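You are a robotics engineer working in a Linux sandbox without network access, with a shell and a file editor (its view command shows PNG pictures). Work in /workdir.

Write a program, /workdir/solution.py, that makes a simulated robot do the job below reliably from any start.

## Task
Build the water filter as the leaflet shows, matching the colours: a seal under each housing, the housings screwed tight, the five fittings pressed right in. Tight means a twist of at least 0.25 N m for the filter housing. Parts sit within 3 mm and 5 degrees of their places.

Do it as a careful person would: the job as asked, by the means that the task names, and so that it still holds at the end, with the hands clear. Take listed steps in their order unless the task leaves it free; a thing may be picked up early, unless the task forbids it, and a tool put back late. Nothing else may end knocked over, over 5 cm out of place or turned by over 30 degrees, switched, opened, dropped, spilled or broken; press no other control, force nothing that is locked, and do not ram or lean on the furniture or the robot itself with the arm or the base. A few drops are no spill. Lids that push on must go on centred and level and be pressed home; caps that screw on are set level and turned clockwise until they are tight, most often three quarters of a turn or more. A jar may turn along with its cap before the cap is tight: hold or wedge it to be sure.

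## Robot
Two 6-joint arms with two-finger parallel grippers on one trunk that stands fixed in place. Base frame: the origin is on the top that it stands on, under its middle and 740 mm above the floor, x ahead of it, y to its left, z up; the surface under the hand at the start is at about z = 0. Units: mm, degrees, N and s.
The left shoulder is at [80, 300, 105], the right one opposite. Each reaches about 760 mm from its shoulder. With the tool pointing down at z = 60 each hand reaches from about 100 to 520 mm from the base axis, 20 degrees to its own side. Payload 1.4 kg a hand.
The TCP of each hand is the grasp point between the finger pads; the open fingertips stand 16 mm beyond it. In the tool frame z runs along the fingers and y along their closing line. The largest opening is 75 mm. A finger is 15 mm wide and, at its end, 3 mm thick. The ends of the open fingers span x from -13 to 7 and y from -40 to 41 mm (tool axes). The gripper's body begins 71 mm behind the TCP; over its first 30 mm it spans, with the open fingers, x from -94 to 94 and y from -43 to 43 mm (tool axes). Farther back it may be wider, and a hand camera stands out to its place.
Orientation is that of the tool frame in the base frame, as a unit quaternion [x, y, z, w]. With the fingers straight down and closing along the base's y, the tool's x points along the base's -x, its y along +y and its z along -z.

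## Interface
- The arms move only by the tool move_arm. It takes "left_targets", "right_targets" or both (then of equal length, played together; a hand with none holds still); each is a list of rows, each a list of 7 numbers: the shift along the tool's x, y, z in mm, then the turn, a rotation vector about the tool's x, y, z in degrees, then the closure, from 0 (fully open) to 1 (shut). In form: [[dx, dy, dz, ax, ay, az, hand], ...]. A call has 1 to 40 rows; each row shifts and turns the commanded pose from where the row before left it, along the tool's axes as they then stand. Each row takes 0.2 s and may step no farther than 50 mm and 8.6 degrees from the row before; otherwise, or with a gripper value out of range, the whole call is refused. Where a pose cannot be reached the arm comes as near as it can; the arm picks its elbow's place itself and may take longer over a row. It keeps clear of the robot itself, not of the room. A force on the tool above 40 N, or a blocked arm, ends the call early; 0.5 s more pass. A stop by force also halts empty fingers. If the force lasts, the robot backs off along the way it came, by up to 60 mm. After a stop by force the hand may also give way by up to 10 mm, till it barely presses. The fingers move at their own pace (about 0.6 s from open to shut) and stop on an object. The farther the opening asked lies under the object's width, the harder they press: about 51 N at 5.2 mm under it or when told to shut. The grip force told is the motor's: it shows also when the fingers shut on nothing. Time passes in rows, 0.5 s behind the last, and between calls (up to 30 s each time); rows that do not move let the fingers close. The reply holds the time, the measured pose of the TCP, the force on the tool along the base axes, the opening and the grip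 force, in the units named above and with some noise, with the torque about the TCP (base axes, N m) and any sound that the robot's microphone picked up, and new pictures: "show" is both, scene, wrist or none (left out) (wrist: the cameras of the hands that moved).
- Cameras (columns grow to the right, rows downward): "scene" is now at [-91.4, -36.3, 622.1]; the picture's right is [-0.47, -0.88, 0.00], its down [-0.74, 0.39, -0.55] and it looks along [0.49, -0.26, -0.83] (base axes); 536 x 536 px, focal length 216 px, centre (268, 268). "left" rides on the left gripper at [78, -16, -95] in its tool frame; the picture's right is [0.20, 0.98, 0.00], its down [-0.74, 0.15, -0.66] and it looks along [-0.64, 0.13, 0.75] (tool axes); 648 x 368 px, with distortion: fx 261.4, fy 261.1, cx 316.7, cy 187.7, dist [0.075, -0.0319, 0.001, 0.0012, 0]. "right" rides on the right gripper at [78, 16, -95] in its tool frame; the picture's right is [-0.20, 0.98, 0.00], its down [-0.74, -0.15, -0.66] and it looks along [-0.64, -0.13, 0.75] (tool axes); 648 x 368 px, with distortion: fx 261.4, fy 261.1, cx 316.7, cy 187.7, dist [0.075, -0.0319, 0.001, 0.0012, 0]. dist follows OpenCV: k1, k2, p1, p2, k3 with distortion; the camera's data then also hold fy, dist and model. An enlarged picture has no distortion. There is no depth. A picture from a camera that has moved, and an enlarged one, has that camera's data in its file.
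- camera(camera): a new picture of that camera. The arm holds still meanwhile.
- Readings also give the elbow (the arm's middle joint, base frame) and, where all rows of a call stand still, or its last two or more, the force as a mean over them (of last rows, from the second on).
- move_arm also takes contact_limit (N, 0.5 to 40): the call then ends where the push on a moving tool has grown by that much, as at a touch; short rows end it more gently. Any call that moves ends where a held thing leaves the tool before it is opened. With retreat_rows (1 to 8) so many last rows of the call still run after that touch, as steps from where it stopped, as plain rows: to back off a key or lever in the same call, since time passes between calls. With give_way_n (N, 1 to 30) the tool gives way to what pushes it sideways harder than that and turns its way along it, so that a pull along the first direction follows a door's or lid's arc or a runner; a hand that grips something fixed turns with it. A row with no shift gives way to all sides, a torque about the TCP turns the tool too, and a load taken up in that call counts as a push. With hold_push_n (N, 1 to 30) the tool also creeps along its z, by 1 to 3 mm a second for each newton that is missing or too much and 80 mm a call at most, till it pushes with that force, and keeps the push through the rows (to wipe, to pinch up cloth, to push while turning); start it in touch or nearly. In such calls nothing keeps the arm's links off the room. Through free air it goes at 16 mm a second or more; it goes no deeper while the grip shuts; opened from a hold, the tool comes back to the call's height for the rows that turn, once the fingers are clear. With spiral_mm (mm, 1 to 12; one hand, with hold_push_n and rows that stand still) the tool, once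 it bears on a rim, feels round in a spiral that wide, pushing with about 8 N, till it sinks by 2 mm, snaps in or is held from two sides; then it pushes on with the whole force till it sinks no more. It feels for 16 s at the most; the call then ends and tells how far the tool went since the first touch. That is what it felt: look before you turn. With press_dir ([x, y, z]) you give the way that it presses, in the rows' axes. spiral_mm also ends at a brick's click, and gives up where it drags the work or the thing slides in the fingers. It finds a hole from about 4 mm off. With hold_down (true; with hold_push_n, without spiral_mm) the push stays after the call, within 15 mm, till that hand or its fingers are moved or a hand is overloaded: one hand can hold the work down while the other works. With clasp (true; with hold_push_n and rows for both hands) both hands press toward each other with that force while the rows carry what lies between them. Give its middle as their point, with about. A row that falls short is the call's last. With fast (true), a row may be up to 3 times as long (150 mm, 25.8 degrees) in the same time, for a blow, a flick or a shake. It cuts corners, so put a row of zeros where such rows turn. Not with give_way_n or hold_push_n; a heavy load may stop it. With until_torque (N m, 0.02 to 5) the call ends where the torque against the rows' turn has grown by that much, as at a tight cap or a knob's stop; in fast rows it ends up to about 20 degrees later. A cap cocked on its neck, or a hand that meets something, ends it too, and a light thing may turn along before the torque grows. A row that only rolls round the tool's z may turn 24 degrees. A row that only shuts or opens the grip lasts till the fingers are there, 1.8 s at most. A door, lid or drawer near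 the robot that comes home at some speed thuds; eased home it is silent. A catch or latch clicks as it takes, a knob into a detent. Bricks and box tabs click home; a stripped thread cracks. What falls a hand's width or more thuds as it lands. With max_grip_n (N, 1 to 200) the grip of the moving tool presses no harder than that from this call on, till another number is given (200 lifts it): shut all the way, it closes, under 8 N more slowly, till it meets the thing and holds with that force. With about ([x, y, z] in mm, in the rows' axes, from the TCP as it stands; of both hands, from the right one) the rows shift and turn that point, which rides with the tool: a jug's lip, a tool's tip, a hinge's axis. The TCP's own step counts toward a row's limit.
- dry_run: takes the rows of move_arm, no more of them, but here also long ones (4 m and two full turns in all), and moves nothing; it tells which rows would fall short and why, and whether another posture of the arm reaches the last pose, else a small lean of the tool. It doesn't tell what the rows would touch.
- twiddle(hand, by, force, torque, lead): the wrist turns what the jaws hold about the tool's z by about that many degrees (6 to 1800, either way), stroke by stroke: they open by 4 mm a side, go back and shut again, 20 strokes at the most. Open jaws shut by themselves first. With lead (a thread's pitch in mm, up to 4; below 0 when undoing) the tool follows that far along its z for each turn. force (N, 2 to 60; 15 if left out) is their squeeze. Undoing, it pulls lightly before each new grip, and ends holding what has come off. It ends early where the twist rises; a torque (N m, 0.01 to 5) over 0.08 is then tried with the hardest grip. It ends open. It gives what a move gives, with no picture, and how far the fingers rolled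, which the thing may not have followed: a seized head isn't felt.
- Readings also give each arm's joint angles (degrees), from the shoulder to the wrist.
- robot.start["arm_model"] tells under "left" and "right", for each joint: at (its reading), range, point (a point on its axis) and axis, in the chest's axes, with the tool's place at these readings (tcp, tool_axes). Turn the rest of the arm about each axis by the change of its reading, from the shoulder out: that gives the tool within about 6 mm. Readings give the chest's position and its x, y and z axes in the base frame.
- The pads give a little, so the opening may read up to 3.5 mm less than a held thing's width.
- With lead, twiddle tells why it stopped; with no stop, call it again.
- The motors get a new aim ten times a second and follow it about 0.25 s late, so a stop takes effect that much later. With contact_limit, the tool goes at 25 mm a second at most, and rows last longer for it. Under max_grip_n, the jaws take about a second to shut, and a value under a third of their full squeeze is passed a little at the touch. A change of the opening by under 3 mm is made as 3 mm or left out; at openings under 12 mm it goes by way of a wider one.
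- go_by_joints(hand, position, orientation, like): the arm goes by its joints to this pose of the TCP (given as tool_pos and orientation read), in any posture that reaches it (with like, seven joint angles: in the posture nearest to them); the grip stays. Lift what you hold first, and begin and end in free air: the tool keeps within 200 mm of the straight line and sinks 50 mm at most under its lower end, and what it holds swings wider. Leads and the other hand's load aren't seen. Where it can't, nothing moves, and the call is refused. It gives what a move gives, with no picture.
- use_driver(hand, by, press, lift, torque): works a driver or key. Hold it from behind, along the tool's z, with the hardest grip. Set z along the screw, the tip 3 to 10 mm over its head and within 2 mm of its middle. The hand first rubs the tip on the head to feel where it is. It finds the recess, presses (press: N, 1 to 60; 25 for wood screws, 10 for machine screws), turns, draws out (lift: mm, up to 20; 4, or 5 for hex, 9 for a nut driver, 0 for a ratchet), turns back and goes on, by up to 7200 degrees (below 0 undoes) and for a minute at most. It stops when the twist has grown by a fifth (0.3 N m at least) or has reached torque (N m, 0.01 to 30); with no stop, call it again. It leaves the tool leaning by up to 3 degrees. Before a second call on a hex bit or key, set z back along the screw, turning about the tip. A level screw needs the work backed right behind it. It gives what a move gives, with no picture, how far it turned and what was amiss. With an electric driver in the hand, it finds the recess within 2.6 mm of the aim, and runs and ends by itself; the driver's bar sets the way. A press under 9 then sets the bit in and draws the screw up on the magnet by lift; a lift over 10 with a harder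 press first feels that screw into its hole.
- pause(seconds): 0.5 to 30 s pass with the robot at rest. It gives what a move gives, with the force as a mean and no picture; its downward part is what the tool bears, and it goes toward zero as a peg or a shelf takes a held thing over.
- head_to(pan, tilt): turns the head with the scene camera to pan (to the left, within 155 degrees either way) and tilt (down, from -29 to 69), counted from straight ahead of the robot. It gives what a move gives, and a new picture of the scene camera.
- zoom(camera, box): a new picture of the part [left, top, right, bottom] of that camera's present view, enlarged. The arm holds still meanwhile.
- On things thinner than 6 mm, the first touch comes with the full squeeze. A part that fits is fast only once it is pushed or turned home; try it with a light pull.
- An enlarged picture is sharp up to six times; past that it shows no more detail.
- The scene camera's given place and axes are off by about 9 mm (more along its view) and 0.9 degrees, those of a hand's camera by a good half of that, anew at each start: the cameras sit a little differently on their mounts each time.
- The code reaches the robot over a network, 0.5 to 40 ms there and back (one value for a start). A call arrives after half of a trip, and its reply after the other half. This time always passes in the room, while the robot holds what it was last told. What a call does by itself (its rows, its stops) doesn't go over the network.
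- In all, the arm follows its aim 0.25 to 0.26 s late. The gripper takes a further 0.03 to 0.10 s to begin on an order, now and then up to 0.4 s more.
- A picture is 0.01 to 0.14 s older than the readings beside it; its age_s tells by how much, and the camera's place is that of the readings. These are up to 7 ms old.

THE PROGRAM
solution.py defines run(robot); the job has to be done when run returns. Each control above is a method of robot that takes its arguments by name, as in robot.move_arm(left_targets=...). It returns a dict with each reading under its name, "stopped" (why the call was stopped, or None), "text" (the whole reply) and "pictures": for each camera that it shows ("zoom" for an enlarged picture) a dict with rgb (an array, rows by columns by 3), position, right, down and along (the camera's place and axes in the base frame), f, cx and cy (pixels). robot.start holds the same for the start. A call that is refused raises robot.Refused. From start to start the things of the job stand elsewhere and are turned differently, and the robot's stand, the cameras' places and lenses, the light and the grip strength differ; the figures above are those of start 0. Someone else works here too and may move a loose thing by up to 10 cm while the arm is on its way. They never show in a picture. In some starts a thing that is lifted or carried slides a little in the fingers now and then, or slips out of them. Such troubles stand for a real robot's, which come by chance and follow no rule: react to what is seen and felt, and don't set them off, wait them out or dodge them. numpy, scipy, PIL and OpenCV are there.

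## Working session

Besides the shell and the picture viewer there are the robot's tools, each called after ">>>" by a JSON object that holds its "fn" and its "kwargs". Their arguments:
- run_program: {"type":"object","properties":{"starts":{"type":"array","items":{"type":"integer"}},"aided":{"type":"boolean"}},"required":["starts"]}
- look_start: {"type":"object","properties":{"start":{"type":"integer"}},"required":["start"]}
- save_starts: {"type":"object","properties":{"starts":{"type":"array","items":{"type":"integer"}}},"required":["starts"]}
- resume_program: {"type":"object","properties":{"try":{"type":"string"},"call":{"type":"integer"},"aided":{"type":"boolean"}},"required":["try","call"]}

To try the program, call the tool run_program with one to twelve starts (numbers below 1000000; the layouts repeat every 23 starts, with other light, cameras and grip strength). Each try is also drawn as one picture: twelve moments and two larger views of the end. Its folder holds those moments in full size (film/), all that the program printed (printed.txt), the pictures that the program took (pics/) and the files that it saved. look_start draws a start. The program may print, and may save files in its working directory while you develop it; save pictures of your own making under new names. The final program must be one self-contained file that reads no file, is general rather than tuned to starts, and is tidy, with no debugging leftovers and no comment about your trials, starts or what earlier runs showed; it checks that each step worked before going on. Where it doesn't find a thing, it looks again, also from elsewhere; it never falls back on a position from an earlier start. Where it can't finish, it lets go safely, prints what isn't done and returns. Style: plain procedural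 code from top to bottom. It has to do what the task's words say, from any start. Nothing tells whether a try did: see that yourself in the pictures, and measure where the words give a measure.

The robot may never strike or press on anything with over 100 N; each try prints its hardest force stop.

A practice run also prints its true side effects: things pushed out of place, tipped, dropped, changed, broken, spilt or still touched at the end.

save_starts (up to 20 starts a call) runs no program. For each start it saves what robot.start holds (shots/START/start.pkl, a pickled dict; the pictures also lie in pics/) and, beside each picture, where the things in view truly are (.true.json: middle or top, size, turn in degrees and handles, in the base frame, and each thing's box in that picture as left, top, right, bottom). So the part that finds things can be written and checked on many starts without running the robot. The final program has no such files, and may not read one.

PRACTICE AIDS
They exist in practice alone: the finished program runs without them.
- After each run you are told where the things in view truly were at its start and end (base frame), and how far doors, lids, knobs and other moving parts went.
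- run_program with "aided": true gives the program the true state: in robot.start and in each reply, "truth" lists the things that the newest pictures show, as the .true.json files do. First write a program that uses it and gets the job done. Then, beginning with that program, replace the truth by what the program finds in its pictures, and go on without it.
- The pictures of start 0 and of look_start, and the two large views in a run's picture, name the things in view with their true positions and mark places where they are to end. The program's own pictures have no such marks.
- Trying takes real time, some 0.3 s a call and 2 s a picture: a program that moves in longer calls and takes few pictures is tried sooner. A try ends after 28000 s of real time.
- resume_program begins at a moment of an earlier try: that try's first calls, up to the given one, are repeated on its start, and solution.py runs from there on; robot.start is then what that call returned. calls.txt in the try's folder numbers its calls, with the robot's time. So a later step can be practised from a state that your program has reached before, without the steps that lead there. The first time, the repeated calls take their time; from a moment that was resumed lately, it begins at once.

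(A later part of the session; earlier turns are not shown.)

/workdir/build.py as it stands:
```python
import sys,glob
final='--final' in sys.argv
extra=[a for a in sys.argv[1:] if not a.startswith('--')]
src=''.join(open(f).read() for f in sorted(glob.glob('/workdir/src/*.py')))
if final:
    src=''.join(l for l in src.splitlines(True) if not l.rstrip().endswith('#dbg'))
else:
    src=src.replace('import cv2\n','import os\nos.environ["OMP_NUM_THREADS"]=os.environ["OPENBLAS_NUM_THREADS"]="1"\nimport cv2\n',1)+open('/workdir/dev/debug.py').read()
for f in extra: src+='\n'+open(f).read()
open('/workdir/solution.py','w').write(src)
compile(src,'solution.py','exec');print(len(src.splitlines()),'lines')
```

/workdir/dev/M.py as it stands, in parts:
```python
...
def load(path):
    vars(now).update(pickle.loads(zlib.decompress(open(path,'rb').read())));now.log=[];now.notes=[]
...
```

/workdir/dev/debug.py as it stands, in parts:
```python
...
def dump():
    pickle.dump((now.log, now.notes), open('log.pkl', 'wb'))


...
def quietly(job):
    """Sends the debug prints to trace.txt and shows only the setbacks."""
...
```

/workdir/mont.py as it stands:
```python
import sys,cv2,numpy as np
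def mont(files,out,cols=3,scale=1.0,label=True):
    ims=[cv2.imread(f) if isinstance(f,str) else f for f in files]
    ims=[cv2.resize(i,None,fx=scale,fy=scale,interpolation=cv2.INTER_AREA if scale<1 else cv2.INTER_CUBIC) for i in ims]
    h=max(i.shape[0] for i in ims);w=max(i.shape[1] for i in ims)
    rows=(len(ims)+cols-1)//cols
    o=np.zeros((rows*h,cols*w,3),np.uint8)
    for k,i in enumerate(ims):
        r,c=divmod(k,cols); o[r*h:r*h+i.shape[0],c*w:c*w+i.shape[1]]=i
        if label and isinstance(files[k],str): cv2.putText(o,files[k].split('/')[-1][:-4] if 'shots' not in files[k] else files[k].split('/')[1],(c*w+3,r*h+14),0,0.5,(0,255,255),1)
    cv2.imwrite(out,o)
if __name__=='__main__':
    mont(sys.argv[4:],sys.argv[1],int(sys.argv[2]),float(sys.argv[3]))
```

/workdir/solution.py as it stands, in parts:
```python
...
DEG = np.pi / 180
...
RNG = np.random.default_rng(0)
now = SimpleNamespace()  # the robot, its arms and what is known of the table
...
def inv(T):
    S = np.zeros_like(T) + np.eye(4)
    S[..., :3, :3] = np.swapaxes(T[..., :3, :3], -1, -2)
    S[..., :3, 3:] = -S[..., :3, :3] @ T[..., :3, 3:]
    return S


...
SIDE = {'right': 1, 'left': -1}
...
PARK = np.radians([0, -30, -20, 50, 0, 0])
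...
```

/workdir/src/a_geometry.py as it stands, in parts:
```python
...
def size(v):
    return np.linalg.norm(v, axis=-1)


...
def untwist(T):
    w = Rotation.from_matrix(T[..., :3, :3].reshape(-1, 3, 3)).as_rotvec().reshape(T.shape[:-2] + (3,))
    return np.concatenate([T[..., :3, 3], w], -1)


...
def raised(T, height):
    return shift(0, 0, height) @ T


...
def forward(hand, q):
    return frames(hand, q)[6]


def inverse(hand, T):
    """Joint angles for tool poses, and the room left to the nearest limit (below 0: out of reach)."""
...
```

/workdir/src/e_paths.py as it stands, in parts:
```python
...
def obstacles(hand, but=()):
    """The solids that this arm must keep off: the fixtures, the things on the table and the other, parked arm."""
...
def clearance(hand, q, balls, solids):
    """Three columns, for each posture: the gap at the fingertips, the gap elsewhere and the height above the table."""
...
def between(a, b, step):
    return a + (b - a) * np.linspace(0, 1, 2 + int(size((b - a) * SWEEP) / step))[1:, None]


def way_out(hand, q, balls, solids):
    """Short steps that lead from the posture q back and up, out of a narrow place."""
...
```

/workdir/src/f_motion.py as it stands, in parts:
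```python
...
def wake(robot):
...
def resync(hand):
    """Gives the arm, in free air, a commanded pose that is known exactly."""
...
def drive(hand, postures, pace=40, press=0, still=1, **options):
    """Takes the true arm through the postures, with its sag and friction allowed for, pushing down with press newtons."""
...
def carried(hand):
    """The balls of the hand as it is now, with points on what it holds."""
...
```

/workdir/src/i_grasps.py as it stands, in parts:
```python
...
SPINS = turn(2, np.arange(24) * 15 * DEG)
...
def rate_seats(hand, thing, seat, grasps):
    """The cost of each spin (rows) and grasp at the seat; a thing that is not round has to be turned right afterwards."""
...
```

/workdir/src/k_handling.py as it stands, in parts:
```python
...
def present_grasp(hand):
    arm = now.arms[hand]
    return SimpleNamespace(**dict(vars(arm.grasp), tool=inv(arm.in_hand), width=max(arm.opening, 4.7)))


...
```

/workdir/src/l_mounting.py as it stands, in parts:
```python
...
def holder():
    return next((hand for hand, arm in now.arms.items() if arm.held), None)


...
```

```bash
cd /workdir && cat src/g_survey.py src/h_calibrate.py; cat dev/M.py dev/fits.py dev/l.py
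```

```text
# ---------------------------------------------------------------- surveying the table

WANTED = {'rack': 1, 'board': 1, 'seal': 3, 'yellow': 1, 'orange': 1, 'housing': 3, 'black': 1,
          'knob': 1, 'bung': 1, 'elbow': 1, 'gauge': 1, 'spout': 1}
SURE = .52
DECK_FACES = block((-135, -68, 0), (135, 68, DECK - 1), 'white')[0]


def things_of(*kinds):
    return [thing for thing in now.things if thing.kind in kinds]


def missing():
    return [kind for kind, count in WANTED.items() if len(things_of(kind)) < count]


def middle(thing):
    return apply(thing.pose, SHAPES[thing.kind]['centre'])


def account_for(p, kind, T):
    """Enters a thing into a picture, as something that is explained and that hides what lies behind it."""
    faces = apply(inv(p['pose']) @ T, SHAPES[kind]['faces'])
    p['screens'].append(screen(p, faces))
    if kind == 'base':
        p['screens'].append(screen(p, apply(inv(p['pose']) @ T, DECK_FACES)))
    if kind not in ('rack', 'board'):
        for uv in pixel(p, faces[faces[..., 2].min(1) > 15]):
            cv2.fillConvexPoly(p['known'], np.round(uv).astype(np.int32), 1)


def mask_robot(p):
    """Marks where the robot is in a scene picture, and its black and white parts as explained."""
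    for hand, arm in now.arms.items():
        centres, radii = body_balls(hand, arm.q, hand_balls(hand, 75))
        cover(p, centres, radii + 3, p['shadow'])
    cover_solids(p, FIXTURES, 3, p['shadow'])
    p['known'] |= p['shadow'] * np.isin(p['label'], (COLOURS.index('black'), COLOURS.index('white')))


def plausible(kind, T, but=None):
    """Whether a thing can lie like this: in the room, on something and inside nothing."""
    dots, centre = apply(T, SHAPES[kind]['dots']), apply(T, SHAPES[kind]['centre'])
    others = [thing for thing in now.things if thing is not but and thing.pose is not None]
    solids = FIXTURES + solids_of('base', now.base) + [solid for it in others for solid in solids_of(it.kind, it.pose)]
    gap = np.min([distance(solid, np.r_[[centre], dots]) for solid in solids], 0)
    i, j = np.clip((centre - CELLS[0, 0])[:2] // CELL, 0, np.array(CELLS.shape[:2]) - 1).astype(int)
    return (centre[0] > 0 and centre[1] > now.wall and all(field[i, j] > 0 for _, _, field in now.fields[:1])
            and gap[0] > 0 and min(dots[:, 2].min(), gap.min()) < 6
            and all(size(centre - middle(it)) > 45 for it in others if it.kind == kind))


def candidates(kind, p, near, within):
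    """Likely poses of a thing with their scores, for one height of what it lies on after the other."""
    if kind == 'spout':
        yield [settle(kind, rack.pose @ shift(*RACK_HOLES[0][:2], 8.5) @ turn(2, yaw * DEG) @ turn(0, 3 * DEG), p,
                      [6, 4, 2.5, 1.5], (1.5, 1.5, 1, 2, 2, 8)) for rack in things_of('rack') for yaw in range(0, 360, 15)]
    for floor in {'seal': (16, 0, DECK), 'rack': (0,), 'board': (0,)}.get(kind, (0, 27)):
        found = detect(kind, p, near, within, floor, 5 + 5 * WANTED[kind], 1 if floor < 20 else 5)
        yield found + [settle(kind, T @ turn(2, np.pi), p, [5, 3, 2]) for _, T in found[:kind == 'rack']]


def find_things(p, near, within):
    """Adds the missing things that the picture shows, and notes where it shows something like them."""
    for kind in missing():
        for fits in candidates(kind, p, near, within):
            for score, T in sorted(fits, key=lambda fit: -fit[0]):
                if kind in missing() and score > .3 and plausible(kind, T):
                    print('  found', kind, f'{score:.2f}', apply(T, SHAPES[kind]['centre']), T[:3, 2]) if score > SURE else 0  #dbg
                    if score > SURE:
                        now.things.append(SimpleNamespace(kind=kind, pose=T, seat=None, trouble=dict.fromkeys(SIDE, 0)))
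                        account_for(p, kind, T)
                    else:
                        now.hints.append((kind, apply(T, SHAPES[kind]['centre']), 25))
            if kind not in missing():
                break


def disc(radius):
    return cv2.getStructuringElement(cv2.MORPH_ELLIPSE, (2 * radius + 1, 2 * radius + 1))


def map_room(p):
    """Maps the wall on the right, the leaflets and the low clutter, and notes what the robot hides."""
    def seen_at(mask, z):
        uv = pixel(p, apply(inv(p['pose']), CELLS + [0, 0, z]))
        return labels(dict(mask=mask.astype(np.uint8)), uv, 'mask')

    def field(cells):
        return cv2.distanceTransform(1 - cells.astype(np.uint8), cv2.DIST_L2, 5).clip(0, 999) * CELL

    explained = p['shadow'].copy()
    cover_solids(p, solids_of('base', now.base) + [s for t in now.things for s in solids_of(t.kind, t.pose)], 9, explained)
    table = np.isin(p['label'], (COLOURS.index('table'), COLOURS.index('clear')))
    white = cv2.morphologyEx(seen_at((p['label'] == COLOURS.index('white')) > explained, 0), cv2.MORPH_OPEN, disc(1))
    _, groups, stats, _ = cv2.connectedComponentsWithStats(cv2.morphologyEx(white, cv2.MORPH_CLOSE, disc(2)))
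    tall = (groups > 0) & (stats[groups, 4] * CELL ** 2 > 3e4) & (CELLS[..., 0] > 150)
    free = cv2.morphologyEx(seen_at(table, 0), cv2.MORPH_OPEN, disc(2))
    _, groups, stats, _ = cv2.connectedComponentsWithStats(free)
    rows = ((groups > 0) & (stats[groups, 4] * CELL ** 2 > 1e4))[(CELLS[:, 0, 0] > 150) & (CELLS[:, 0, 0] < 650)]
    now.wall = np.quantile(CELLS[0, rows.argmax(1), 1], .25)
    sheets = cv2.morphologyEx(np.uint8(tall & (CELLS[..., 1] > now.wall + 40)), cv2.MORPH_CLOSE, disc(10))
    count, groups = cv2.connectedComponents(sheets)
    tall = CELLS[..., 0] > 740
    for i, j in (np.nonzero(groups == k) for k in range(1, count)):
        foot = j[i < i.min() + 12]
        tall[i.min():, foot.min():foot.max() + 1] = True
    other = ~table > explained
    low = seen_at(other, 0) & (field(tall | sheets) > 12) & (CELLS[..., 1] > now.wall + 20) & (CELLS[..., 0] > 100)
    low = cv2.morphologyEx(np.uint8(low), cv2.MORPH_OPEN, disc(1))
    other = cv2.morphologyEx(np.uint8(~table), cv2.MORPH_CLOSE, disc(int(p['f'] / 90)))
    now.fields = [(450, .6, field(tall))]
    for top in (25, 50, 85):
        now.fields.append((top, 0, field(low)))
        low = low & seen_at(other, top) & seen_at(other, top - 12)
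    now.unseen = seen_at(explained, 10)


def mosaic():
    """The table as the scene camera sees it, put together from pictures enlarged four times."""
    raw = order('camera', camera='scene')['pictures']['scene']
    whole, side = picture(raw), len(raw['rgb'])
    corners = [(20, 330, 0), (20, -680, 0), (680, 420, 0), (680, -680, 0), (560, 0, 130), (300, 420, 0)]
    uv = pixel(whole, apply(inv(whole['pose']), corners))
    counts = np.minimum(np.ceil(np.ptp(uv, axis=0) / (side // 4) - .15), 4).astype(int)
    left, top = np.clip((uv.min(0) + uv.max(0) - counts * (side // 4)) / 2, 0, side - counts * (side // 4)).astype(int).tolist()
    rgb = np.zeros((counts[1] * side, counts[0] * side, 3), np.uint8)
    for i, j in np.ndindex(*counts):
        u, v = left + i * (side // 4), top + j * (side // 4)
        tile = order('zoom', camera='scene', box=[u, v, u + side // 4, v + side // 4])['pictures']['zoom']['rgb']
        gain = raw['rgb'][v:v + side // 4, u:u + side // 4].mean((0, 1)) / tile.mean((0, 1))
        rgb[j * side:(j + 1) * side, i * side:(i + 1) * side] = np.clip(cv2.resize(tile, (side, side)) * gain, 0, 255)
    return picture(dict(raw, rgb=rgb, f=raw['f'] * 4, cx=(raw['cx'] - left) * 4, cy=(raw['cy'] - top) * 4))


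def survey():
    """Raises the arms out of the view, finds the base and the things round it and maps the room."""
    for hand in SIDE:
        resync(hand)
        drive(hand, [PARK])
    for pan, tilt in ((-15, 56), (-30, 50), (0, 62)):
        order('head_to', pan=pan, tilt=tilt)
        scene = mosaic()
        found = detect('base', scene, np.array([280, -150]), 500, loose=6)
        if found and found[0][0] > SURE:
            now.base = levelled(found[0][1])
            scene['pose'] = now.base @ inv(found[0][1]) @ scene['pose']
            mask_robot(scene)
            account_for(scene, 'base', now.base)
            find_things(scene, now.base[:3, 3], 520)
            map_room(scene)
            now.scene = scene
            return
    require(False, 'the filter base is not to be seen')


# ---------------------------------------------------------------- finding out where the hands truly are

def sight_base(p, unsure):
    """The base's pose in a hand picture, in the camera's frame, with its score and information."""
    m, view = SHAPES['base'], inv(p['pose'])
    spread = np.array([3, 3, 3, .6, .6, .6]) * unsure
    T, score, info = track(m, view @ now.base, p, [8, 5, 3, 2, 1.2], belief(now.base, m['centre'], spread))
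    if score < .55:
        for _, S in detect('base', p, apply(now.base, m['anchor']), 130, loose=8)[:1]:
            again = track(m, view @ S, p, [5, 3, 2, 1.2], belief(S, m['centre'], spread * [9, 9, 1, 1, 1, 9]))
            T, score, info = max((T, score, info), again, key=lambda fit: fit[1])
    now.notes.append(('fit', len(now.log), 'base', T, score))  #dbg
    return T, score, info


def fit_arms(sightings, first):
    """Fits the models of both arms and the base's place to all sightings of the base."""
    spread = np.r_[MODEL_SPREAD, MODEL_SPREAD, 12, 12, .5, .001, .001, 1.2 * DEG]

    def misses(x):
        v, out = x * spread, [x]
        for k, hand in enumerate(SIDE):
            if sightings[hand]:
                read, way, seen, weight = (np.array(column) for column in zip(*sightings[hand]))
                model = MODEL + v[..., None, 24 * k:24 * k + 24]
                camera = forward(hand, read + misreading(hand, read, way, model)) @ now.arms[hand].told_eye @ twist(model[..., 18:])
                miss = untwist(inv(camera @ seen) @ first @ twist(v[..., None, 48:]))
                out.append((weight @ miss[..., None]).reshape(x.shape[:-1] + (-1,)))
        return np.concatenate(out, -1)

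    fit = least_squares(misses, np.zeros(54), lambda x: (misses(x + 1e-4 * np.eye(54)) - misses(x)).T / 1e-4,
                        loss='soft_l1', f_scale=2, max_nfev=25)
    v = fit.x * spread
    now.base = levelled(first @ twist(v[48:]))
    for k, (hand, arm) in enumerate(now.arms.items()):
        arm.model = MODEL + v[24 * k:24 * k + 24]
        arm.eye = arm.told_eye @ twist(arm.model[18:])
        arm.q = arm.read + misreading(hand, arm.read, arm.went, arm.model)
        arm.tool = forward(hand, arm.q)
    now.notes.append(('arms', fit.cost, v, fit.fun[54:]))  #dbg


def calibrate():
    """Looks at the base from many postures of each arm; what the scene camera placed follows the base's correction."""
    sightings, first = {hand: [] for hand in SIDE}, now.base
    for hand, arm in now.arms.items():
        for far in (270, 380, 520):
            choice = viewpoints(hand, apply(now.base, (0, 0, 40)), far - 110, far, 50 * DEG, 60)
            if len(choice) > 40:
                break
        visited = [np.median(choice, 0)] if len(choice) else []
        while len(visited) <= min(12, len(choice)) and len(sightings[hand]) < 8:
            apart = np.min([size((choice - q) * [3, 1.5, 1.5, 1, 1, .7]) for q in visited], 0)
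            visited.append(choice[apart.argmin() if len(visited) == 1 else (apart - .25 * size(choice - arm.q)).argmax()])
            if attempt(travel, hand, visited[-1]):
                T, score, info = sight_base(look(hand), 6 if len(sightings[hand]) < 3 else 2)
                if score > .5:
                    doubt = 2 * np.linalg.inv(info + 1e-6 * np.eye(6)) + np.diag([.5] * 3 + [.1 * DEG] * 3) ** 2
                    sightings[hand].append((arm.read, arm.went, T, np.linalg.cholesky(np.linalg.inv(doubt)).T))
                    fit_arms(sightings, first)
        arm.usable = len(sightings[hand]) >= 4
        print('calibrated', hand, len(now.log), len(sightings[hand]), len(visited) - 1, [n[1] for n in now.notes if n[0] == 'arms'][-1:])  #dbg
    correction = now.base @ inv(first)
    now.scene['pose'] = correction @ now.scene['pose']
    for thing in now.things:
        thing.pose = correction @ thing.pose
    map_room(now.scene)
import sys,zlib,traceback,glob,pickle,time,json;sys.path.insert(0,'/workdir')
for _f in sorted(glob.glob('/workdir/src/*.py')): exec(compile(open(_f).read(),_f,'exec'))
from mont import mont
np.set_printoptions(precision=2,suppress=True,linewidth=200)
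def runlog(d): return pickle.load(open(d+'/log.pkl','rb'))
def runpic(d,L,i,cam):
    p=dict(L[i][2]['pictures'][cam]);f=f'{d}/pics/{i:03d}_{cam}.png';p['rgb']=cv2.imread(f)[...,::-1].copy();return p
def old_survey(d):
    L=runlog(d);sc=runpic(d,L,2,'scene');n=[i for i,l in enumerate(L) if l[0]=='camera'][0]
    big=cv2.resize(sc['rgb'],None,fx=4,fy=4,interpolation=cv2.INTER_CUBIC)
    for i in range(3,n):
        u,v=L[i][1]['box'][:2];t=runpic(d,L,i,'zoom')['rgb'];o=big[4*v:4*v+536,4*u:4*u+536];o[:]=np.clip(t*(o.mean((0,1))/t.mean((0,1))),0,255)
    b=np.array([L[i][1]['box'] for i in range(3,n)])*4;u,v=b[:,:2].min(0);U,V=b[:,2:].max(0)
    return dict(sc,rgb=big[v:V,u:U].copy(),f=sc['f']*4,cx=sc['cx']*4-u,cy=sc['cy']*4-v),L[n][2]['truth']
SURV=sorted(glob.glob('/workdir/runs/00[89]_start*'))
KIND={'filter base':'base','seal ring':'seal','sediment cartridge':'yellow','carbon cartridge':'black','resin cartridge':'orange','filter housing':'housing','inlet elbow':'elbow','pressure gauge':'gauge','drain bung':'bung','tap knob':'knob','swan spout':'spout'}
def show(p,g=1.4): return np.clip(p['image'][...,::-1]*g,0,255).astype(np.uint8)
def paint(im,p,m,Tc,col=(0,255,255),z=1,screens=()):
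    c=outline(m,Tc,p,600)
    for u in (pixel(p,apply(Tc,c['points']))+.5)*z-.5: cv2.circle(im,tuple(np.round(u).astype(int).tolist()),1 if z>1 else 0,col,-1)
def crop(p,m,Tc,n=260,screens=(),pad=1.4):
    uv=pixel(p,apply(Tc,m['faces'].reshape(-1,3)));w=min(np.ptp(uv,axis=0).max()*pad,700);c=(uv.min(0)+uv.max(0))/2;z=n/w
    A=np.array([[z,0,n/2-z*c[0]],[0,z,n/2-z*c[1]]]);im=cv2.warpAffine(show(p),A,(n,n),flags=cv2.INTER_CUBIC)
    for u in pixel(p,apply(Tc,outline(m,Tc,p,150)['points'])): cv2.circle(im,tuple(np.round(A@np.r_[u,1]).astype(int).tolist()),1,(0,255,255),-1)
    return im
PAL=np.array([(150,120,90),(255,255,255),(0,0,0),(0,0,220),(0,130,255),(0,230,230),(90,150,190),(0,170,0),(255,50,0),(255,200,120)],np.uint8)
def load(path):
    vars(now).update(pickle.loads(zlib.decompress(open(path,'rb').read())));now.log=[];now.notes=[]
def looks_of(run):
    d=glob.glob(f'/workdir/runs/{run}*')[0];log,notes=pickle.load(open(d+'/log.pkl','rb'))
    looks=[n for n in notes if n[0]=='look'];files=sorted(glob.glob(d+'/pics/*_right.png')+glob.glob(d+'/pics/*_left.png'),key=lambda f:int(f.split('/')[-1].split('_')[0]))[-len(looks):]
    for n,fn in zip(looks,files):
        p=picture(dict(n[8],rgb=cv2.imread(fn)[...,::-1].copy()));p['screens'].append(screen(p,apply(inv(n[4]),hand_faces(n[5]))));p['pose']=n[3];p['n']=n[2];p['note']=n
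        yield p
def sheet(ims,k):
    ims=list(ims);ims+=[ims[0]*0]*(-len(ims)%k);cv2.imwrite('/tmp/a.png',np.vstack([np.hstack(ims[i:i+k]) for i in range(0,len(ims),k)]))
def checkpoint(name=''): pass
# usage: fits.py RUN [from to] : the hand pictures with the fitted outlines
exec(open('/workdir/dev/M.py').read())
d=glob.glob(f'/workdir/runs/{sys.argv[1]}*')[0];log,notes=pickle.load(open(d+'/log.pkl','rb'))
sel=[int(a) for a in sys.argv[2:]];ims=[]
def rawpic(d,h,i):
    j=json.load(open(f'{d}/pics/{i:03d}_{h}.json'));return j
looks=[n for n in notes if n[0]=='look'];files=sorted(glob.glob(d+'/pics/*_right.png')+glob.glob(d+'/pics/*_left.png'),key=lambda f:int(f.split('/')[-1].split('_')[0]))[-len(looks):]
for n,fn in zip(looks,files):
    if (len(sel)==2 and not sel[0]<=n[2]<=sel[1]) or (len(sel) not in (0,2) and n[2] not in sel): continue
    h,i=n[1:3];p=picture(dict(n[8],rgb=cv2.imread(fn)[...,::-1].copy()))
    p['screens'].append(screen(p,apply(inv(n[4]),hand_faces(n[5]))))
    im=show(p,1.25);txt=str(i)
    for f in notes:
        if f[0]=='fit' and f[1]==i: paint(im,p,SHAPES[f[2]],f[3],(0,255,0) if f[2]=='base' else (0,255,255));txt+=f' {f[2]} {f[4]:.2f}'
    cv2.putText(im,txt,(5,20),0,.6,(0,0,255),2);ims.append(im)
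ims=ims[:12];k=2 if len(ims)<5 else 3;ims+=[ims[0]*0]*(-len(ims)%k)
im=np.vstack([np.hstack(ims[i:i+k]) for i in range(0,len(ims),k)])
cv2.imwrite('/tmp/a.png',cv2.resize(im,None,fx=1.4,fy=1.4) if k==2 else im)
exec(open('/workdir/dev/M.py').read())
np.set_printoptions(precision=1)
log,notes=pickle.load(open(glob.glob(f'/workdir/runs/{sys.argv[1]}*')[0]+'/log.pkl','rb'))
for i in range(int(sys.argv[2])-1,int(sys.argv[3])):
    n,a,r=log[i];h='right' if 'right_targets' in a else 'left' if 'left_targets' in a else None
    if h: print(i+1,len(a[h+'_targets']),'turn',np.array(a[h+'_targets'])[:,3:6].sum(0),'pos',np.array(r[h+'_tool_pos']),'q',inverse(h,pose_of(r,h))[0]/DEG,'op',r[h+'_opening'],r[h+'_grip_force'],np.array(r[h+'_ft_force']),r[h+'_wrist_torque'],(r['stopped'] or '')[11:50],r['text'].split('heard')[1:])
    else: print(i+1,n)
```

```bash
cd /workdir && grep == runs/029_start22/trace.txt | tail -8; n=$(grep -n "done housing" runs/029_start22/trace.txt | tail -1 | cut -d: -f1); tail -n +$n runs/029_start22/trace.txt | cut -c1-190 | head -90
```

```text
== 957 held bung cpu 182 t 2104
== 972 held bung cpu 183 t 2131
== 978 held bung cpu 183 t 2137
== 993 held bung cpu 184 t 2160
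== 1008 held bung cpu 185 t 2182
== 1079 held bung cpu 187 t 2316
== 1083 held bung cpu 188 t 2323
== 1089 held bung cpu 189 t 2329
== 924 done housing cpu 171 t 2028
PLAN 925 bung 8.4 left [ 486.2 -115.6   10.1]   [ 0.8  0.  -0.6] [-19.2   0.   28.6] [  0   0 -28]
  seen 929 bung 1.03 0.99 [ 486.1 -118.8    8.9] [-0.1 -3.2 -1.1] [-0.  1.  0.]
PLAN 930 bung 9.2 right [ 486.1 -118.8    8.9] relay  [-1.  0.  0.] [25.   0.  12.5] [  0   0 -28]
  seen 934 bung 0.90 0.98 [ 486.1 -118.     8.5] [ 0.   0.8 -0.4] [-0.1  1.   0. ]
  at 939 [0.4 0.5 1.5] [2.  0.9 1.1]
  grip 940 19.8 20.5 [0.8 0.3 1.6] [0.1 0.8 1.1]
  held 942 0.66 [ 0.7  0.7 -0.1] 1.3
  LAY 942 8.5 [143.4  49.1  10. ] [-0.1  1.   0. ]
  held 944 0.75 [ 0.1 -0.3 -0.4] 0.5
  seen 948 bung 0.74 0.93 [132.   67.1  10.6] [-9.   2.2  0.6] [-0.1  1.   0. ]
PLAN 949 bung 4.3 left [132.   67.1  10.6]   [ 0.9  0.  -0.5] [-21.7   0.   25. ] [  0   0 -28]
  travel 950 8.9 [-0.1  1.8 -1.3]
  seen 952 bung 0.98 0.99 [130.9  60.   10.6] [-1.1 -7.1  0.1] [-0.2  1.   0. ]
  at 954 [ 2.4 -0.4 -0.6] [ 0.7 -0.5  1.9]
  grip 955 20.0 20.5 [ 2.4 -0.6 -0.6] [0.4 0.9 0.7]
  held 957 0.61 [ 0.1  0.2 -0.8] 1.0
SEAT 957 bung 0.6 270
== 957 held bung cpu 182 t 2104
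  held 959 0.53 [ 2.3 -0.4 -3.7] 1.2
  off 959 base 0.60 [0.  1.1 0.2] [-2.1 -1.8 35.2] [-1.1  1.4] [1.3 4.6 1.1]
  held 961 0.63 [ 0.9 -0.5  0.2] 7.0
  off 961 base 0.58 [0.2 0.8 0.3] [-3.8  1.9 24.9] [6.8 0.4] [-1.2 -0.6 -0.2]
STOP 967 ght_ft_force: [-0.3, 1.5, 0.2]
right_wrist_torque: [-0.02, 0.05, 0.0]
right_opening: 30.8
right_grip_force: 0.1
right_joint angles: [-0.7, -29.0, 0.0, 67.3, 48.4, 88.9, 2.2]
right_elbow: [-48.1, -299.1, 336.0]
left joints allow a turn about the tool' [-0.6  3.9  4.1] [  0.5   5.5   2.   -2.6 -12.    0.6]
Setback: the left arm was out of reach
   at 967 ['insert', 'drive', 'send']
  held 968 0.40 [0.2 0.7 0.1] 1.1
Setback: the bung has to be brought in anew
   at 969 ['mount']
  held 970 0.61 [-2.1 -0.2 -0.2] 16.6
SEAT 972 bung 2.1 270
== 972 held bung cpu 183 t 2131
  held 974 0.54 [ 1.1 -0.4 -0.6] 7.7
  off 974 base 0.54 [-0.1  0.6  0.1] [-3.4 -0.7 30.4] [7.7 0.4] [-0.1  0.2  1.1]
Setback: the bung has slid in the fingers
   at 974 ['insert']
  held 975 0.65 [ 0.3  0.4 -0.3] 0.6
Setback: the bung has to be brought in anew
   at 976 ['mount']
  held 977 0.62 [ 0.4  0.3 -0.4] 0.8
SEAT 978 bung 2.4 270
== 978 held bung cpu 183 t 2137
  held 980 0.64 [-0.  -0.5  0.1] 0.6
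  off 980 base 0.61 [0.3 0.9 0. ] [ 0.2 -1.9 28.2] [-0.6  0.7] [-0.9  0.3  1.3]
  held 982 0.56 [ 1.   0.4 -0.6] 6.6
  off 982 base 0.59 [0.1 1.1 0.2] [-2.9  1.6 23.1] [ 6.6 -1. ] [-0.3  0.2  0.8]
STOP 988 e: [-0.2, -0.1, -0.4]
right_wrist_torque: [-0.01, 0.03, -0.01]
right_opening: 30.8
right_grip_force: 0.0
right_joint angles: [-0.7, -29.0, 0.0, 67.2, 48.3, 88.9, 2.3]
right_elbow: [-48.1, -299.1, 336.0]
left joints allow a turn about the tool's z of: [-1.5  3.3  7.1] [  0.4   4.9   0.8   1.4 -13.   -1.3]
Setback: the left arm was out of reach
   at 988 ['insert', 'drive', 'send']
  held 989 0.53 [-1.1 -0.4  1. ] 7.5
Setback: the bung has to be brought in anew
   at 990 ['mount']
  held 991 0.62 [ 0.2 -0.5 -0.2] 0.1
SEAT 993 bung 2.4 270
== 993 held bung cpu 184 t 2160
  held 995 0.60 [-0.1  0.3  0.1] 0.1
  off 995 base 0.55 [0.2 0.9 0.4] [-1.  -2.  25.6] [0.  0.1] [-2.2 -3.5  1.4]
  held 997 0.60 [ 0.1 -0.1 -0.2] 0.2
  off 997 base 0.58 [0.2 1.3 0.7] [-1.1  0.5 19.9] [ 0.4 -0.3] [-2.6 -3.  -0.7]
STOP 1003 orce: [0.0, -0.5, 0.4]
right_wrist_torque: [-0.03, 0.05, 0.02]
right_opening: 30.8
right_grip_force: 0.1
right_joint angles: [-0.8, -29.1, 0.0, 67.2, 48.3, 88.9, 2.3]
right_elbow: [-48.1, -299.1, 336.0]
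left joints allow a turn about the tool's z of: [-1.7  3.9  7.1] [  0.6   4.6   2.8  -4.6 -11.6   1.2]
Setback: the left arm was out of reach
   at 1003 ['insert', 'drive', 'send']
  held 1004 0.64 [-1.  -0.4  0.2] 12.4
Setback: the bung has to be brought in anew
   at 1005 ['mount']
  held 1006 0.66 [ 0.  -0.5 -0.1] 0.4
SEAT 1008 bung 2.8 255
== 1008 held bung cpu 185 t 2182
  held 1010 0.59 [-0.1  0.4 -0.3] 0.1
  off 1010 base 0.48 [0.1 0.7 0.2] [ 0.1 -0.2 23.9] [ 0.2 -0.5] [-1.  -4.   1.1]
  held 1012 0.62 [ 0.1  0.1 -0.1] 0.3
  off 1012 base 0.48 [0.1 0.9 0.1] [ 0.2 -0.1 21.7] [ 0.4 -0.3] [-1.1 -3.2  0. ]
```

```bash
cd /workdir && python dev/l.py 029_start22 958 969 | cut -c1-260; python - <<'E'
exec(open('/workdir/dev/M.py').read())
log,notes=pickle.load(open('/workdir/runs/029_start22/log.pkl','rb'))
print(log[966][2]['text'][-700:])
E
python dev/fits.py 029_start22 957 959 961 968
```

```text
958 22 turn [-21.5  55.  108.8] pos [ 229.7 -121.3  104.3] q [-89.6  39.9  -5.8  56.   61.2  85.7] op 19.8 57.1 [1.3 4.6 1.1] [0.01, 0.06, -0.02]  []
959 camera
960 6 turn [ 0.7 -2.1  1.9] pos [ 231.7 -118.3   94.1] q [-89.3  39.8  -3.9  54.   60.3  87.1] op 19.8 56.7 [-1.2 -0.6 -0.2] [0.04, -0.03, 0.02]  []
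961 camera
962 11 turn [-0.6  7.   0.1] pos [ 231.8 -119.1   91. ] q [-89.8  42.3  -2.4  50.8  67.2  86. ] op 19.8 56.7 [ 0.1 -0.5  1.1] [0.04, -0.05, -0.02]  []
963 10 turn [ 0.3 -0.1  0.3] pos [ 229.  -120.    85.5] q [-90.2  43.7  -3.6  52.7  67.   84.7] op 19.8 56.6 [0.8 2.7 0.2] [-0.01, -0.04, 0.0]  []
964 10 turn [-0.   0.1 -0.2] pos [ 232.  -120.6   90.1] q [-89.8  43.1  -3.4  51.8  67.3  85.6] op 19.8 56.9 [-1.8  0.   1.5] [-0.03, -0.01, 0.01]  []
965 10 turn [ 0.1 -0.1  0.1] pos [ 231.  -119.5   88.7] q [-89.9  43.   -3.   51.6  67.1  85.1] op 19.8 57.2 [-1.1  0.5  1.4] [-0.01, -0.01, 0.01]  []
966 10 turn [ 0.2 -0.   0.4] pos [ 231.2 -119.9   83.7] q [-89.9  44.1  -2.7  50.7  68.5  84.9] op 19.8 57.5 [0.1 4.8 3.9] [0.0, 0.1, 0.0]  []
967 11 turn [  2.5 -10.    3.4] pos [ 231.2 -119.9   83.7] q [-89.9  44.1  -2.7  50.7  68.5  84.9] op 19.8 57.6 [-0.6  3.9  4.1] [0.0, 0.1, -0.01]  []
968 camera
969 4 turn [ 0.5 -0.4  0.1] pos [ 231.9 -120.2   84.8] q [-89.8  44.2  -3.8  52.6  67.7  85.2] op 19.8 57.3 [0.  3.5 1.4] [-0.03, 0.04, 0.01]  []
 44.0, 0.0, 87.4, 50.5, 158.6, -85.1]
left_elbow: [59.9, 96.0, 294.9]
left hand out of reach, approached as far as the arm can: row 1 (row 1: the arm would meet the robot's body; short by 6.0 mm and 1.0 degrees)
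right_tool_pos: [298.9, -298.0, 535.6]
right_orientation: [0.01, 0.686, 0.016, 0.727]
right_ft_force: [-0.3, 1.5, 0.2]
right_wrist_torque: [-0.02, 0.05, 0.0]
right_opening: 30.8
right_grip_force: 0.1
right_joint angles: [-0.7, -29.0, 0.0, 67.3, 48.4, 88.9, 2.2]
right_elbow: [-48.1, -299.1, 336.0]
left joints allow a turn about the tool's z of: [30.0, -30.0]
chest position: [0.0, -0.1, 104.9]
chest axes: [[1.0, 0.0, 0.0], [0.0, 1.0, 0.0], [0.0, 0.0, 1.0]]
head pan, tilt: [-15.0, 56.1]
```

View /tmp/a.png

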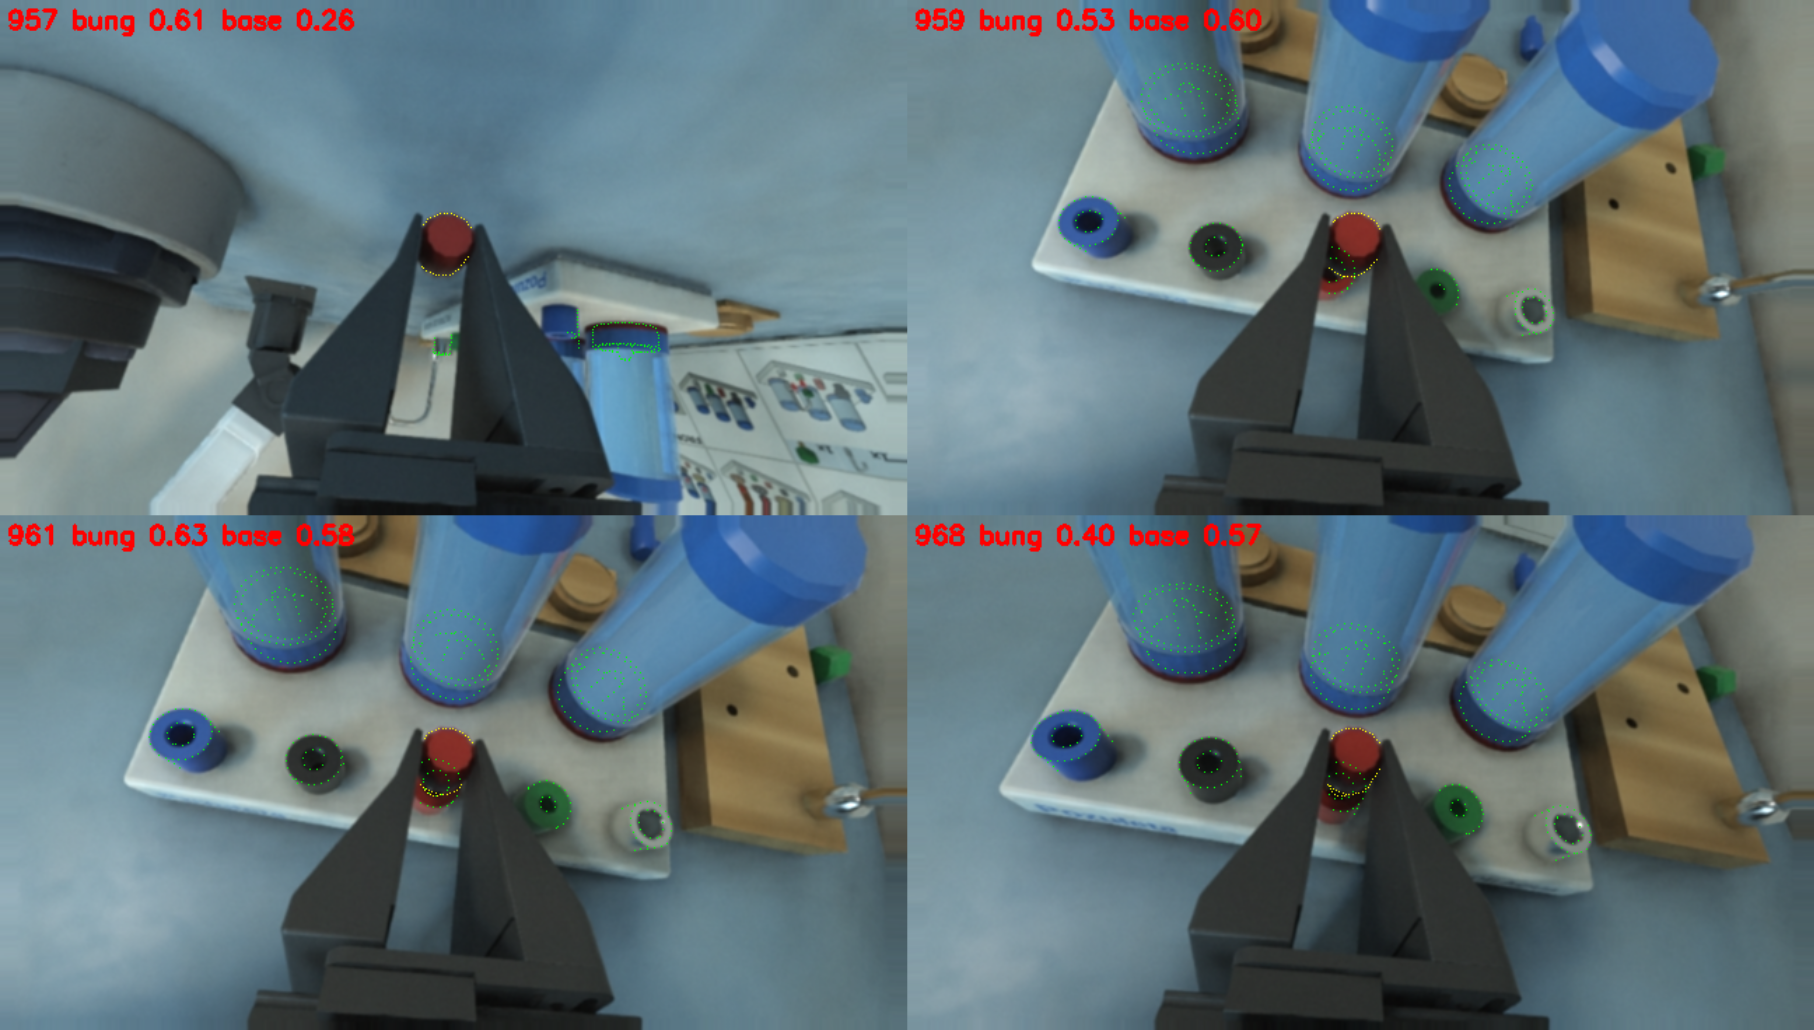

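```bash
cd /workdir && grep == runs/029_start14/trace.txt | tail -5; n=$(grep -n "done housing" runs/029_start14/trace.txt | tail -1 | cut -d: -f1); tail -n +$n runs/029_start14/trace.txt | grep -v "^  turn\|search" | cut -c1-170 | head -60
```

```text
== 594 held housing cpu 99 t 1178
== 595 held housing cpu 103 t 1178
== 596 held housing cpu 106 t 1178
== 597 held housing cpu 110 t 1178
== 598 held housing cpu 114 t 1178
== 562 done housing cpu 74 t 1111
PLAN 563 housing 10.8 right [282.1 179.2  28.5] relay  [ 0.9  0.  -0.3] [-84.6   0.   30.8] [  0   0 -58]
  travel 565 7.9 [-0.7  1.4  1.4]
  seen 566 housing 0.75 0.93 [283.9 179.   28.5] [ 1.8 -0.1 -0.1] [-1.   0.1 -0. ]
  at 571 [-1.1  2.7 -2.6] [-0.4 -0.7  0.7]
  grip 572 54.6 56 [-1.4  2.4 -2.5] [-1.1 -1.   1. ]
  held 574 0.51 [-0.4 -1.1 -1.6] 0.7
  LAY 574 5.1 [254.2  82.7   0. ] [0. 0. 1.]
  held 576 0.73 [-0.4  0.1  0.4] 0.8
  seen 580 housing 0.86 0.94 [255.6  82.8  54.2] [1.4 0.2 1.2] [0. 0. 1.]
PLAN 581 housing 0.4 right [255.6  82.8  54.2]   [ 0.5  0.  -0.9] [-35.    0.   60.6] [  0   0 -73]
  seen 585 housing 1.02 1.00 [253.6  81.4  52.9] [-2.  -1.5 -1.3] [0. 0. 1.]
  at 588 [-0.6 -0.  -1.4] [-0.9  0.7  1.9]
  grip 589 54.3 56 [-0.7  0.  -0.3] [-1.6 -0.9  0.8]
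  held 591 0.71 [-0.3 -0.4 -0.6] 1.8
SEAT 591 housing 0.7 345
== 591 held housing cpu 86 t 1178
Setback: there is no clear way
   at 591 ['mount', 'travel']
  held 592 0.68 [ 0.7 -0.4  0.4] 2.2
SEAT 592 housing 0.1 330
== 592 held housing cpu 90 t 1178
Setback: there is no clear way
   at 592 ['mount', 'travel']
  held 593 0.69 [-0.5 -0.5 -0.1] 1.2
SEAT 593 housing 0.1 330
== 593 held housing cpu 94 t 1178
Setback: there is no clear way
   at 593 ['mount', 'travel']
  held 594 0.73 [0.4 0.  0.1] 0.7
SEAT 594 housing 0.1 330
== 594 held housing cpu 99 t 1178
Setback: there is no clear way
   at 594 ['mount', 'travel']
  held 595 0.75 [-0.2 -0.3 -0.1] 0.4
SEAT 595 housing 0.0 330
== 595 held housing cpu 103 t 1178
Setback: there is no clear way
   at 595 ['mount', 'travel']
  held 596 0.72 [-0.1 -0.2  0.1] 0.4
SEAT 596 housing 0.3 330
== 596 held housing cpu 106 t 1178
Setback: there is no clear way
   at 596 ['mount', 'travel']
  held 597 0.75 [-0.  -0.1 -0.1] 0.0
SEAT 597 housing 0.3 330
== 597 held housing cpu 110 t 1178
Setback: there is no clear way
   at 597 ['mount', 'travel']
  held 598 0.74 [-0. -0.  0.] 0.1
SEAT 598 housing 0.5 330
== 598 held housing cpu 114 t 1178
Setback: there is no clear way
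   at 598 ['mount', 'travel']
  held 599 0.78 [-0.1  0.1 -0. ] 0.3
Setback: giving up on the housing
   at 599 ['build', 'persist']
Not done: the housing at the orange seat
Not done: the bung at the red seat
Not done: the gauge at the black seat
```

```bash
cd /workdir && grep == runs/029_start9/trace.txt | tail -3; n=$(grep -n "== .* done" runs/029_start9/trace.txt | tail -1 | cut -d: -f1); tail -n +$n runs/029_start9/trace.txt | grep -v "^  turn\|search" | cut -c1-170 | head -30; grep -h "robot's body\|would meet" -r runs/02*/trace.txt | head; python - <<'E'
exec(open('/workdir/dev/M.py').read())
import re,collections
c=collections.Counter()
for d in sorted(glob.glob('/workdir/runs/0[23]*')):
    try: log,notes=pickle.load(open(d+'/log.pkl','rb'))
    except Exception: continue
    for l in log:
        if l and isinstance(l[2],dict) and 'out of reach' in l[2].get('text',''):
            c[d[-12:],re.sub(r'[\d.]+','',l[2]['text'].split('out of reach')[1].split('\n')[0])[40:110]]+=1
print(c)
E
```

```text
== 253 held orange cpu 45 t 448
== 254 held orange cpu 47 t 448
== 255 held orange cpu 49 t 448
== 238 done black cpu 35 t 427
PLAN 239 orange 0.0 right [127.7 -60.8  47.3]   [-0.2  0.  -1. ] [ 8.7  0.  49.2] [  0   0 -78]
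  seen 243 orange 0.69 0.94 [128.5 -58.7  47.8] [0.8 2.1 0.5] [ 0. -0.  1.]
  at 245 [ 0.6 -0.8 -1.1] [-1.3 -0.3  0.7]
  grip 246 34.2 36 [ 0.8 -0.8 -1. ] [-0.4 -0.8  2.8]
  held 248 0.54 [ 1.1 -0.4 -2.1] 0.3
SEAT 248 orange 0.0 105
== 248 held orange cpu 36 t 448
Setback: there is no clear way
   at 248 ['mount', 'travel']
  held 249 0.58 [ 0.6  0.2 -0.9] 0.5
SEAT 249 orange 0.0 105
== 249 held orange cpu 38 t 448
Setback: there is no clear way
   at 249 ['mount', 'travel']
  held 250 0.66 [ 0.3  0.1 -0.5] 0.2
SEAT 250 orange 0.0 105
== 250 held orange cpu 40 t 448
Setback: there is no clear way
   at 250 ['mount', 'travel']
  held 251 0.60 [-0.3 -0.   0.4] 0.2
SEAT 251 orange 0.0 105
== 251 held orange cpu 41 t 448
Setback: there is no clear way
   at 251 ['mount', 'travel']
  held 252 0.59 [ 0.1 -0.  -0.2] 0.1
SEAT 252 orange 0.0 105
== 252 held orange cpu 44 t 448
Setback: there is no clear way
   at 252 ['mount', 'travel']
Counter({('/029_start22', " (row : the arm would meet the robot's body; short by  mm and  degrees"): 5, ('s/021_start1', ' (row : joint  at its end ( is at the shoulder); short by  mm and  deg'): 1, ('/030_start22', ' (row : joint  at its end ( is at the shoulder); short by  mm and  deg'): 1})
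```

```bash
cd /workdir && cat > /tmp/t.py <<'E'
exec(open('/workdir/dev/M.py').read())
for path in ('/workdir/runs/029_start14/state_591.pkl','/workdir/runs/029_start9/state_248.pkl'):
    load(path)
    hand=holder();arm=now.arms[hand];seat=now.seats[0]
    cost = rate_seats(hand, arm.held, seat, [present_grasp(hand)])[:, 0]
    spin=SPINS[cost.argmin()]
    goal=inverse(hand, raised(now.base @ seat.pose @ spin, seat.rise + 4) @ inv(arm.in_hand))[0]
    print(hand,arm.q/DEG,goal/DEG,cost)
    balls,solids=carried(hand),obstacles(hand)
    l,a=way_out(hand,arm.q,balls,solids),way_out(hand,goal,balls,solids)
    print(clearance(hand,np.array(l),balls,solids),clearance(hand,np.array(a),balls,solids))
    q=between(l[-1],a[-1],40);print(np.c_[forward(hand,q)[:,:3,3],clearance(hand,q,balls,solids),inverse(hand,forward(hand,q))[1]/DEG,size(inverse(hand,forward(hand,q))[0]-q)])
E
python /tmp/t.py
```

```text
right [ 78.99  30.81  -6.79  65.55 -28.47 -96.25] [-6.82 -4.79 11.39 81.61 31.83 92.75] [ inf  inf  inf  inf  inf  inf  inf  inf  inf  inf  inf  inf  inf  inf  inf  inf  inf  inf  inf  inf  inf  inf 0.96 0.71]
[[26.   26.   15.09]] [[13.65 26.   67.  ]
 [23.66 26.   67.  ]
 [26.   26.   67.  ]]
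[[ 271.15   54.53   91.31   15.63   26.     17.98   21.75    0.  ]
 [ 284.66   29.17   94.6    -1.6    22.48   19.76   21.05    0.  ]
 [ 294.53    4.33   97.56  -16.38    4.75   21.81   20.34    0.  ]
 [ 301.03  -19.38  100.38  -26.45   -9.17   24.27   19.64    0.  ]
 [ 304.6   -41.44  103.26  -26.63  -13.24   27.28   18.94    0.  ]
 [ 305.75  -61.46  106.39  -24.77  -11.53   30.93   18.23    0.  ]
 [ 305.05  -79.18  109.93  -24.75   -5.95   35.32   17.53    0.  ]
 [ 303.13  -94.49  114.06  -22.75   -0.31   40.31   16.83    0.  ]
 [ 300.59 -107.43  118.88  -28.64    2.92   45.13   16.12    0.  ]
 [ 298.01 -118.18  124.51  -24.87    6.56   50.69   15.42    0.  ]
 [ 295.88 -127.03  130.98  -22.44   12.82   57.05   14.72    0.  ]
 [ 294.6  -134.4   138.32  -20.34   23.04   64.22   14.01    0.  ]
 [ 294.45 -140.76  146.51  -20.84   26.     67.     13.31    0.  ]
 [ 295.6  -146.59  155.46  -28.71   26.     67.     12.61    0.  ]
 [ 298.06 -152.43  165.08  -23.78   26.     67.     11.9     0.  ]
 [ 301.74 -158.74  175.23  -12.87   26.     67.     11.2     0.  ]
 [ 306.41 -165.94  185.74   -6.02   26.     67.     10.5     0.  ]
 [ 311.77 -174.35  196.42    0.34   26.     67.      9.79    0.  ]
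 [ 317.44 -184.2   207.09    9.54   26.     67.      9.09    0.  ]
 [ 323.   -195.59  217.54   19.51   26.     67.      8.39    0.  ]
 [ 328.02 -208.49  227.58   26.     26.     67.      7.68    0.  ]]
right [70.6  -3.98 28.9  60.54 -7.87 61.45] [10.94 -1.73 17.67 64.36 -0.38  2.99] [  inf  1.54  0.86  0.39  0.13  0.03  0.    0.    0.13  5.5    inf 23.91  4.12  5.39   inf   inf   inf   inf   inf   inf   inf   inf   inf   inf]
[[26.   26.   24.41]] [[12.01 26.   65.  ]
 [26.   26.   67.  ]]
[[ 148.04  -68.05   79.95   26.     26.     29.67   26.64    0.  ]
 [ 168.15  -76.52   85.31   26.     26.     34.95   25.82    0.  ]
 [ 187.7   -86.81   90.67   16.98   26.     40.26   25.      0.  ]
 [ 206.54  -98.87   96.04    5.68   26.     45.58   24.18    0.  ]
 [ 224.48 -112.64  101.39    3.1    26.     50.9    23.36    0.  ]
 [ 241.37 -128.07  106.73    8.61   16.22   56.24   22.54    0.  ]
 [ 257.04 -145.05  112.06    7.22   13.57   61.58   21.73    0.  ]
 [ 271.35 -163.49  117.38    5.66   19.21   66.92   20.91    0.  ]
 [ 284.16 -183.27  122.67   -1.97   21.55   67.     20.09    0.  ]
 [ 295.34 -204.26  127.95    0.25   25.94   67.     19.27    0.  ]
 [ 304.77 -226.31  133.22   20.71   26.     67.     18.45    0.  ]
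 [ 312.35 -249.27  138.47   26.     26.     67.     17.63    0.  ]]
```

```bash
cd /workdir && cat > /tmp/e2.py <<'E'
def go(robot):
    wake(robot)
    for hand in SIDE:
        resync(hand); drive(hand,[PARK])
    out=[]
    for hand in SIDE:
        arm=now.arms[hand]; s=SIDE[hand]; n=0
        while n<70:
            q=RNG.uniform(np.radians([45,-40,-60,-30,-75,-110]),np.radians([45,100,70,85,75,110]))*[s,1,1,1,1,1]
            T=forward(hand,q); qq,room=inverse(hand,T)
            if room<5*DEG or size(qq-q)>.01 or not 20<T[2,3]<330 or T[2,2]>.3: continue
            n+=1
            qs=[arm.aim]+list(arm.aim+(q-arm.aim)*np.linspace(0,1,9)[1:,None])+[q+[s*k*2.5*DEG,0,0,0,0,0] for k in range(1,33)]
            P=forward(hand,np.array(qs)); rows=[[*map(float,untwist(inv(a)@b)/[1,1,1,DEG,DEG,DEG]),0.] for a,b in zip(P,P[1:])]
            try: r=robot.dry_run(**{hand+'_targets':rows})['text']
            except robot.Refused as e: r='REFUSED '+str(e)
            out.append((hand,np.array(qs),r))
    pickle.dump(out,open('probe.pkl','wb'))
def run(robot):
    quietly(lambda: go(robot))
E
python build.py /tmp/e2.py
```

```text
1990 lines
```

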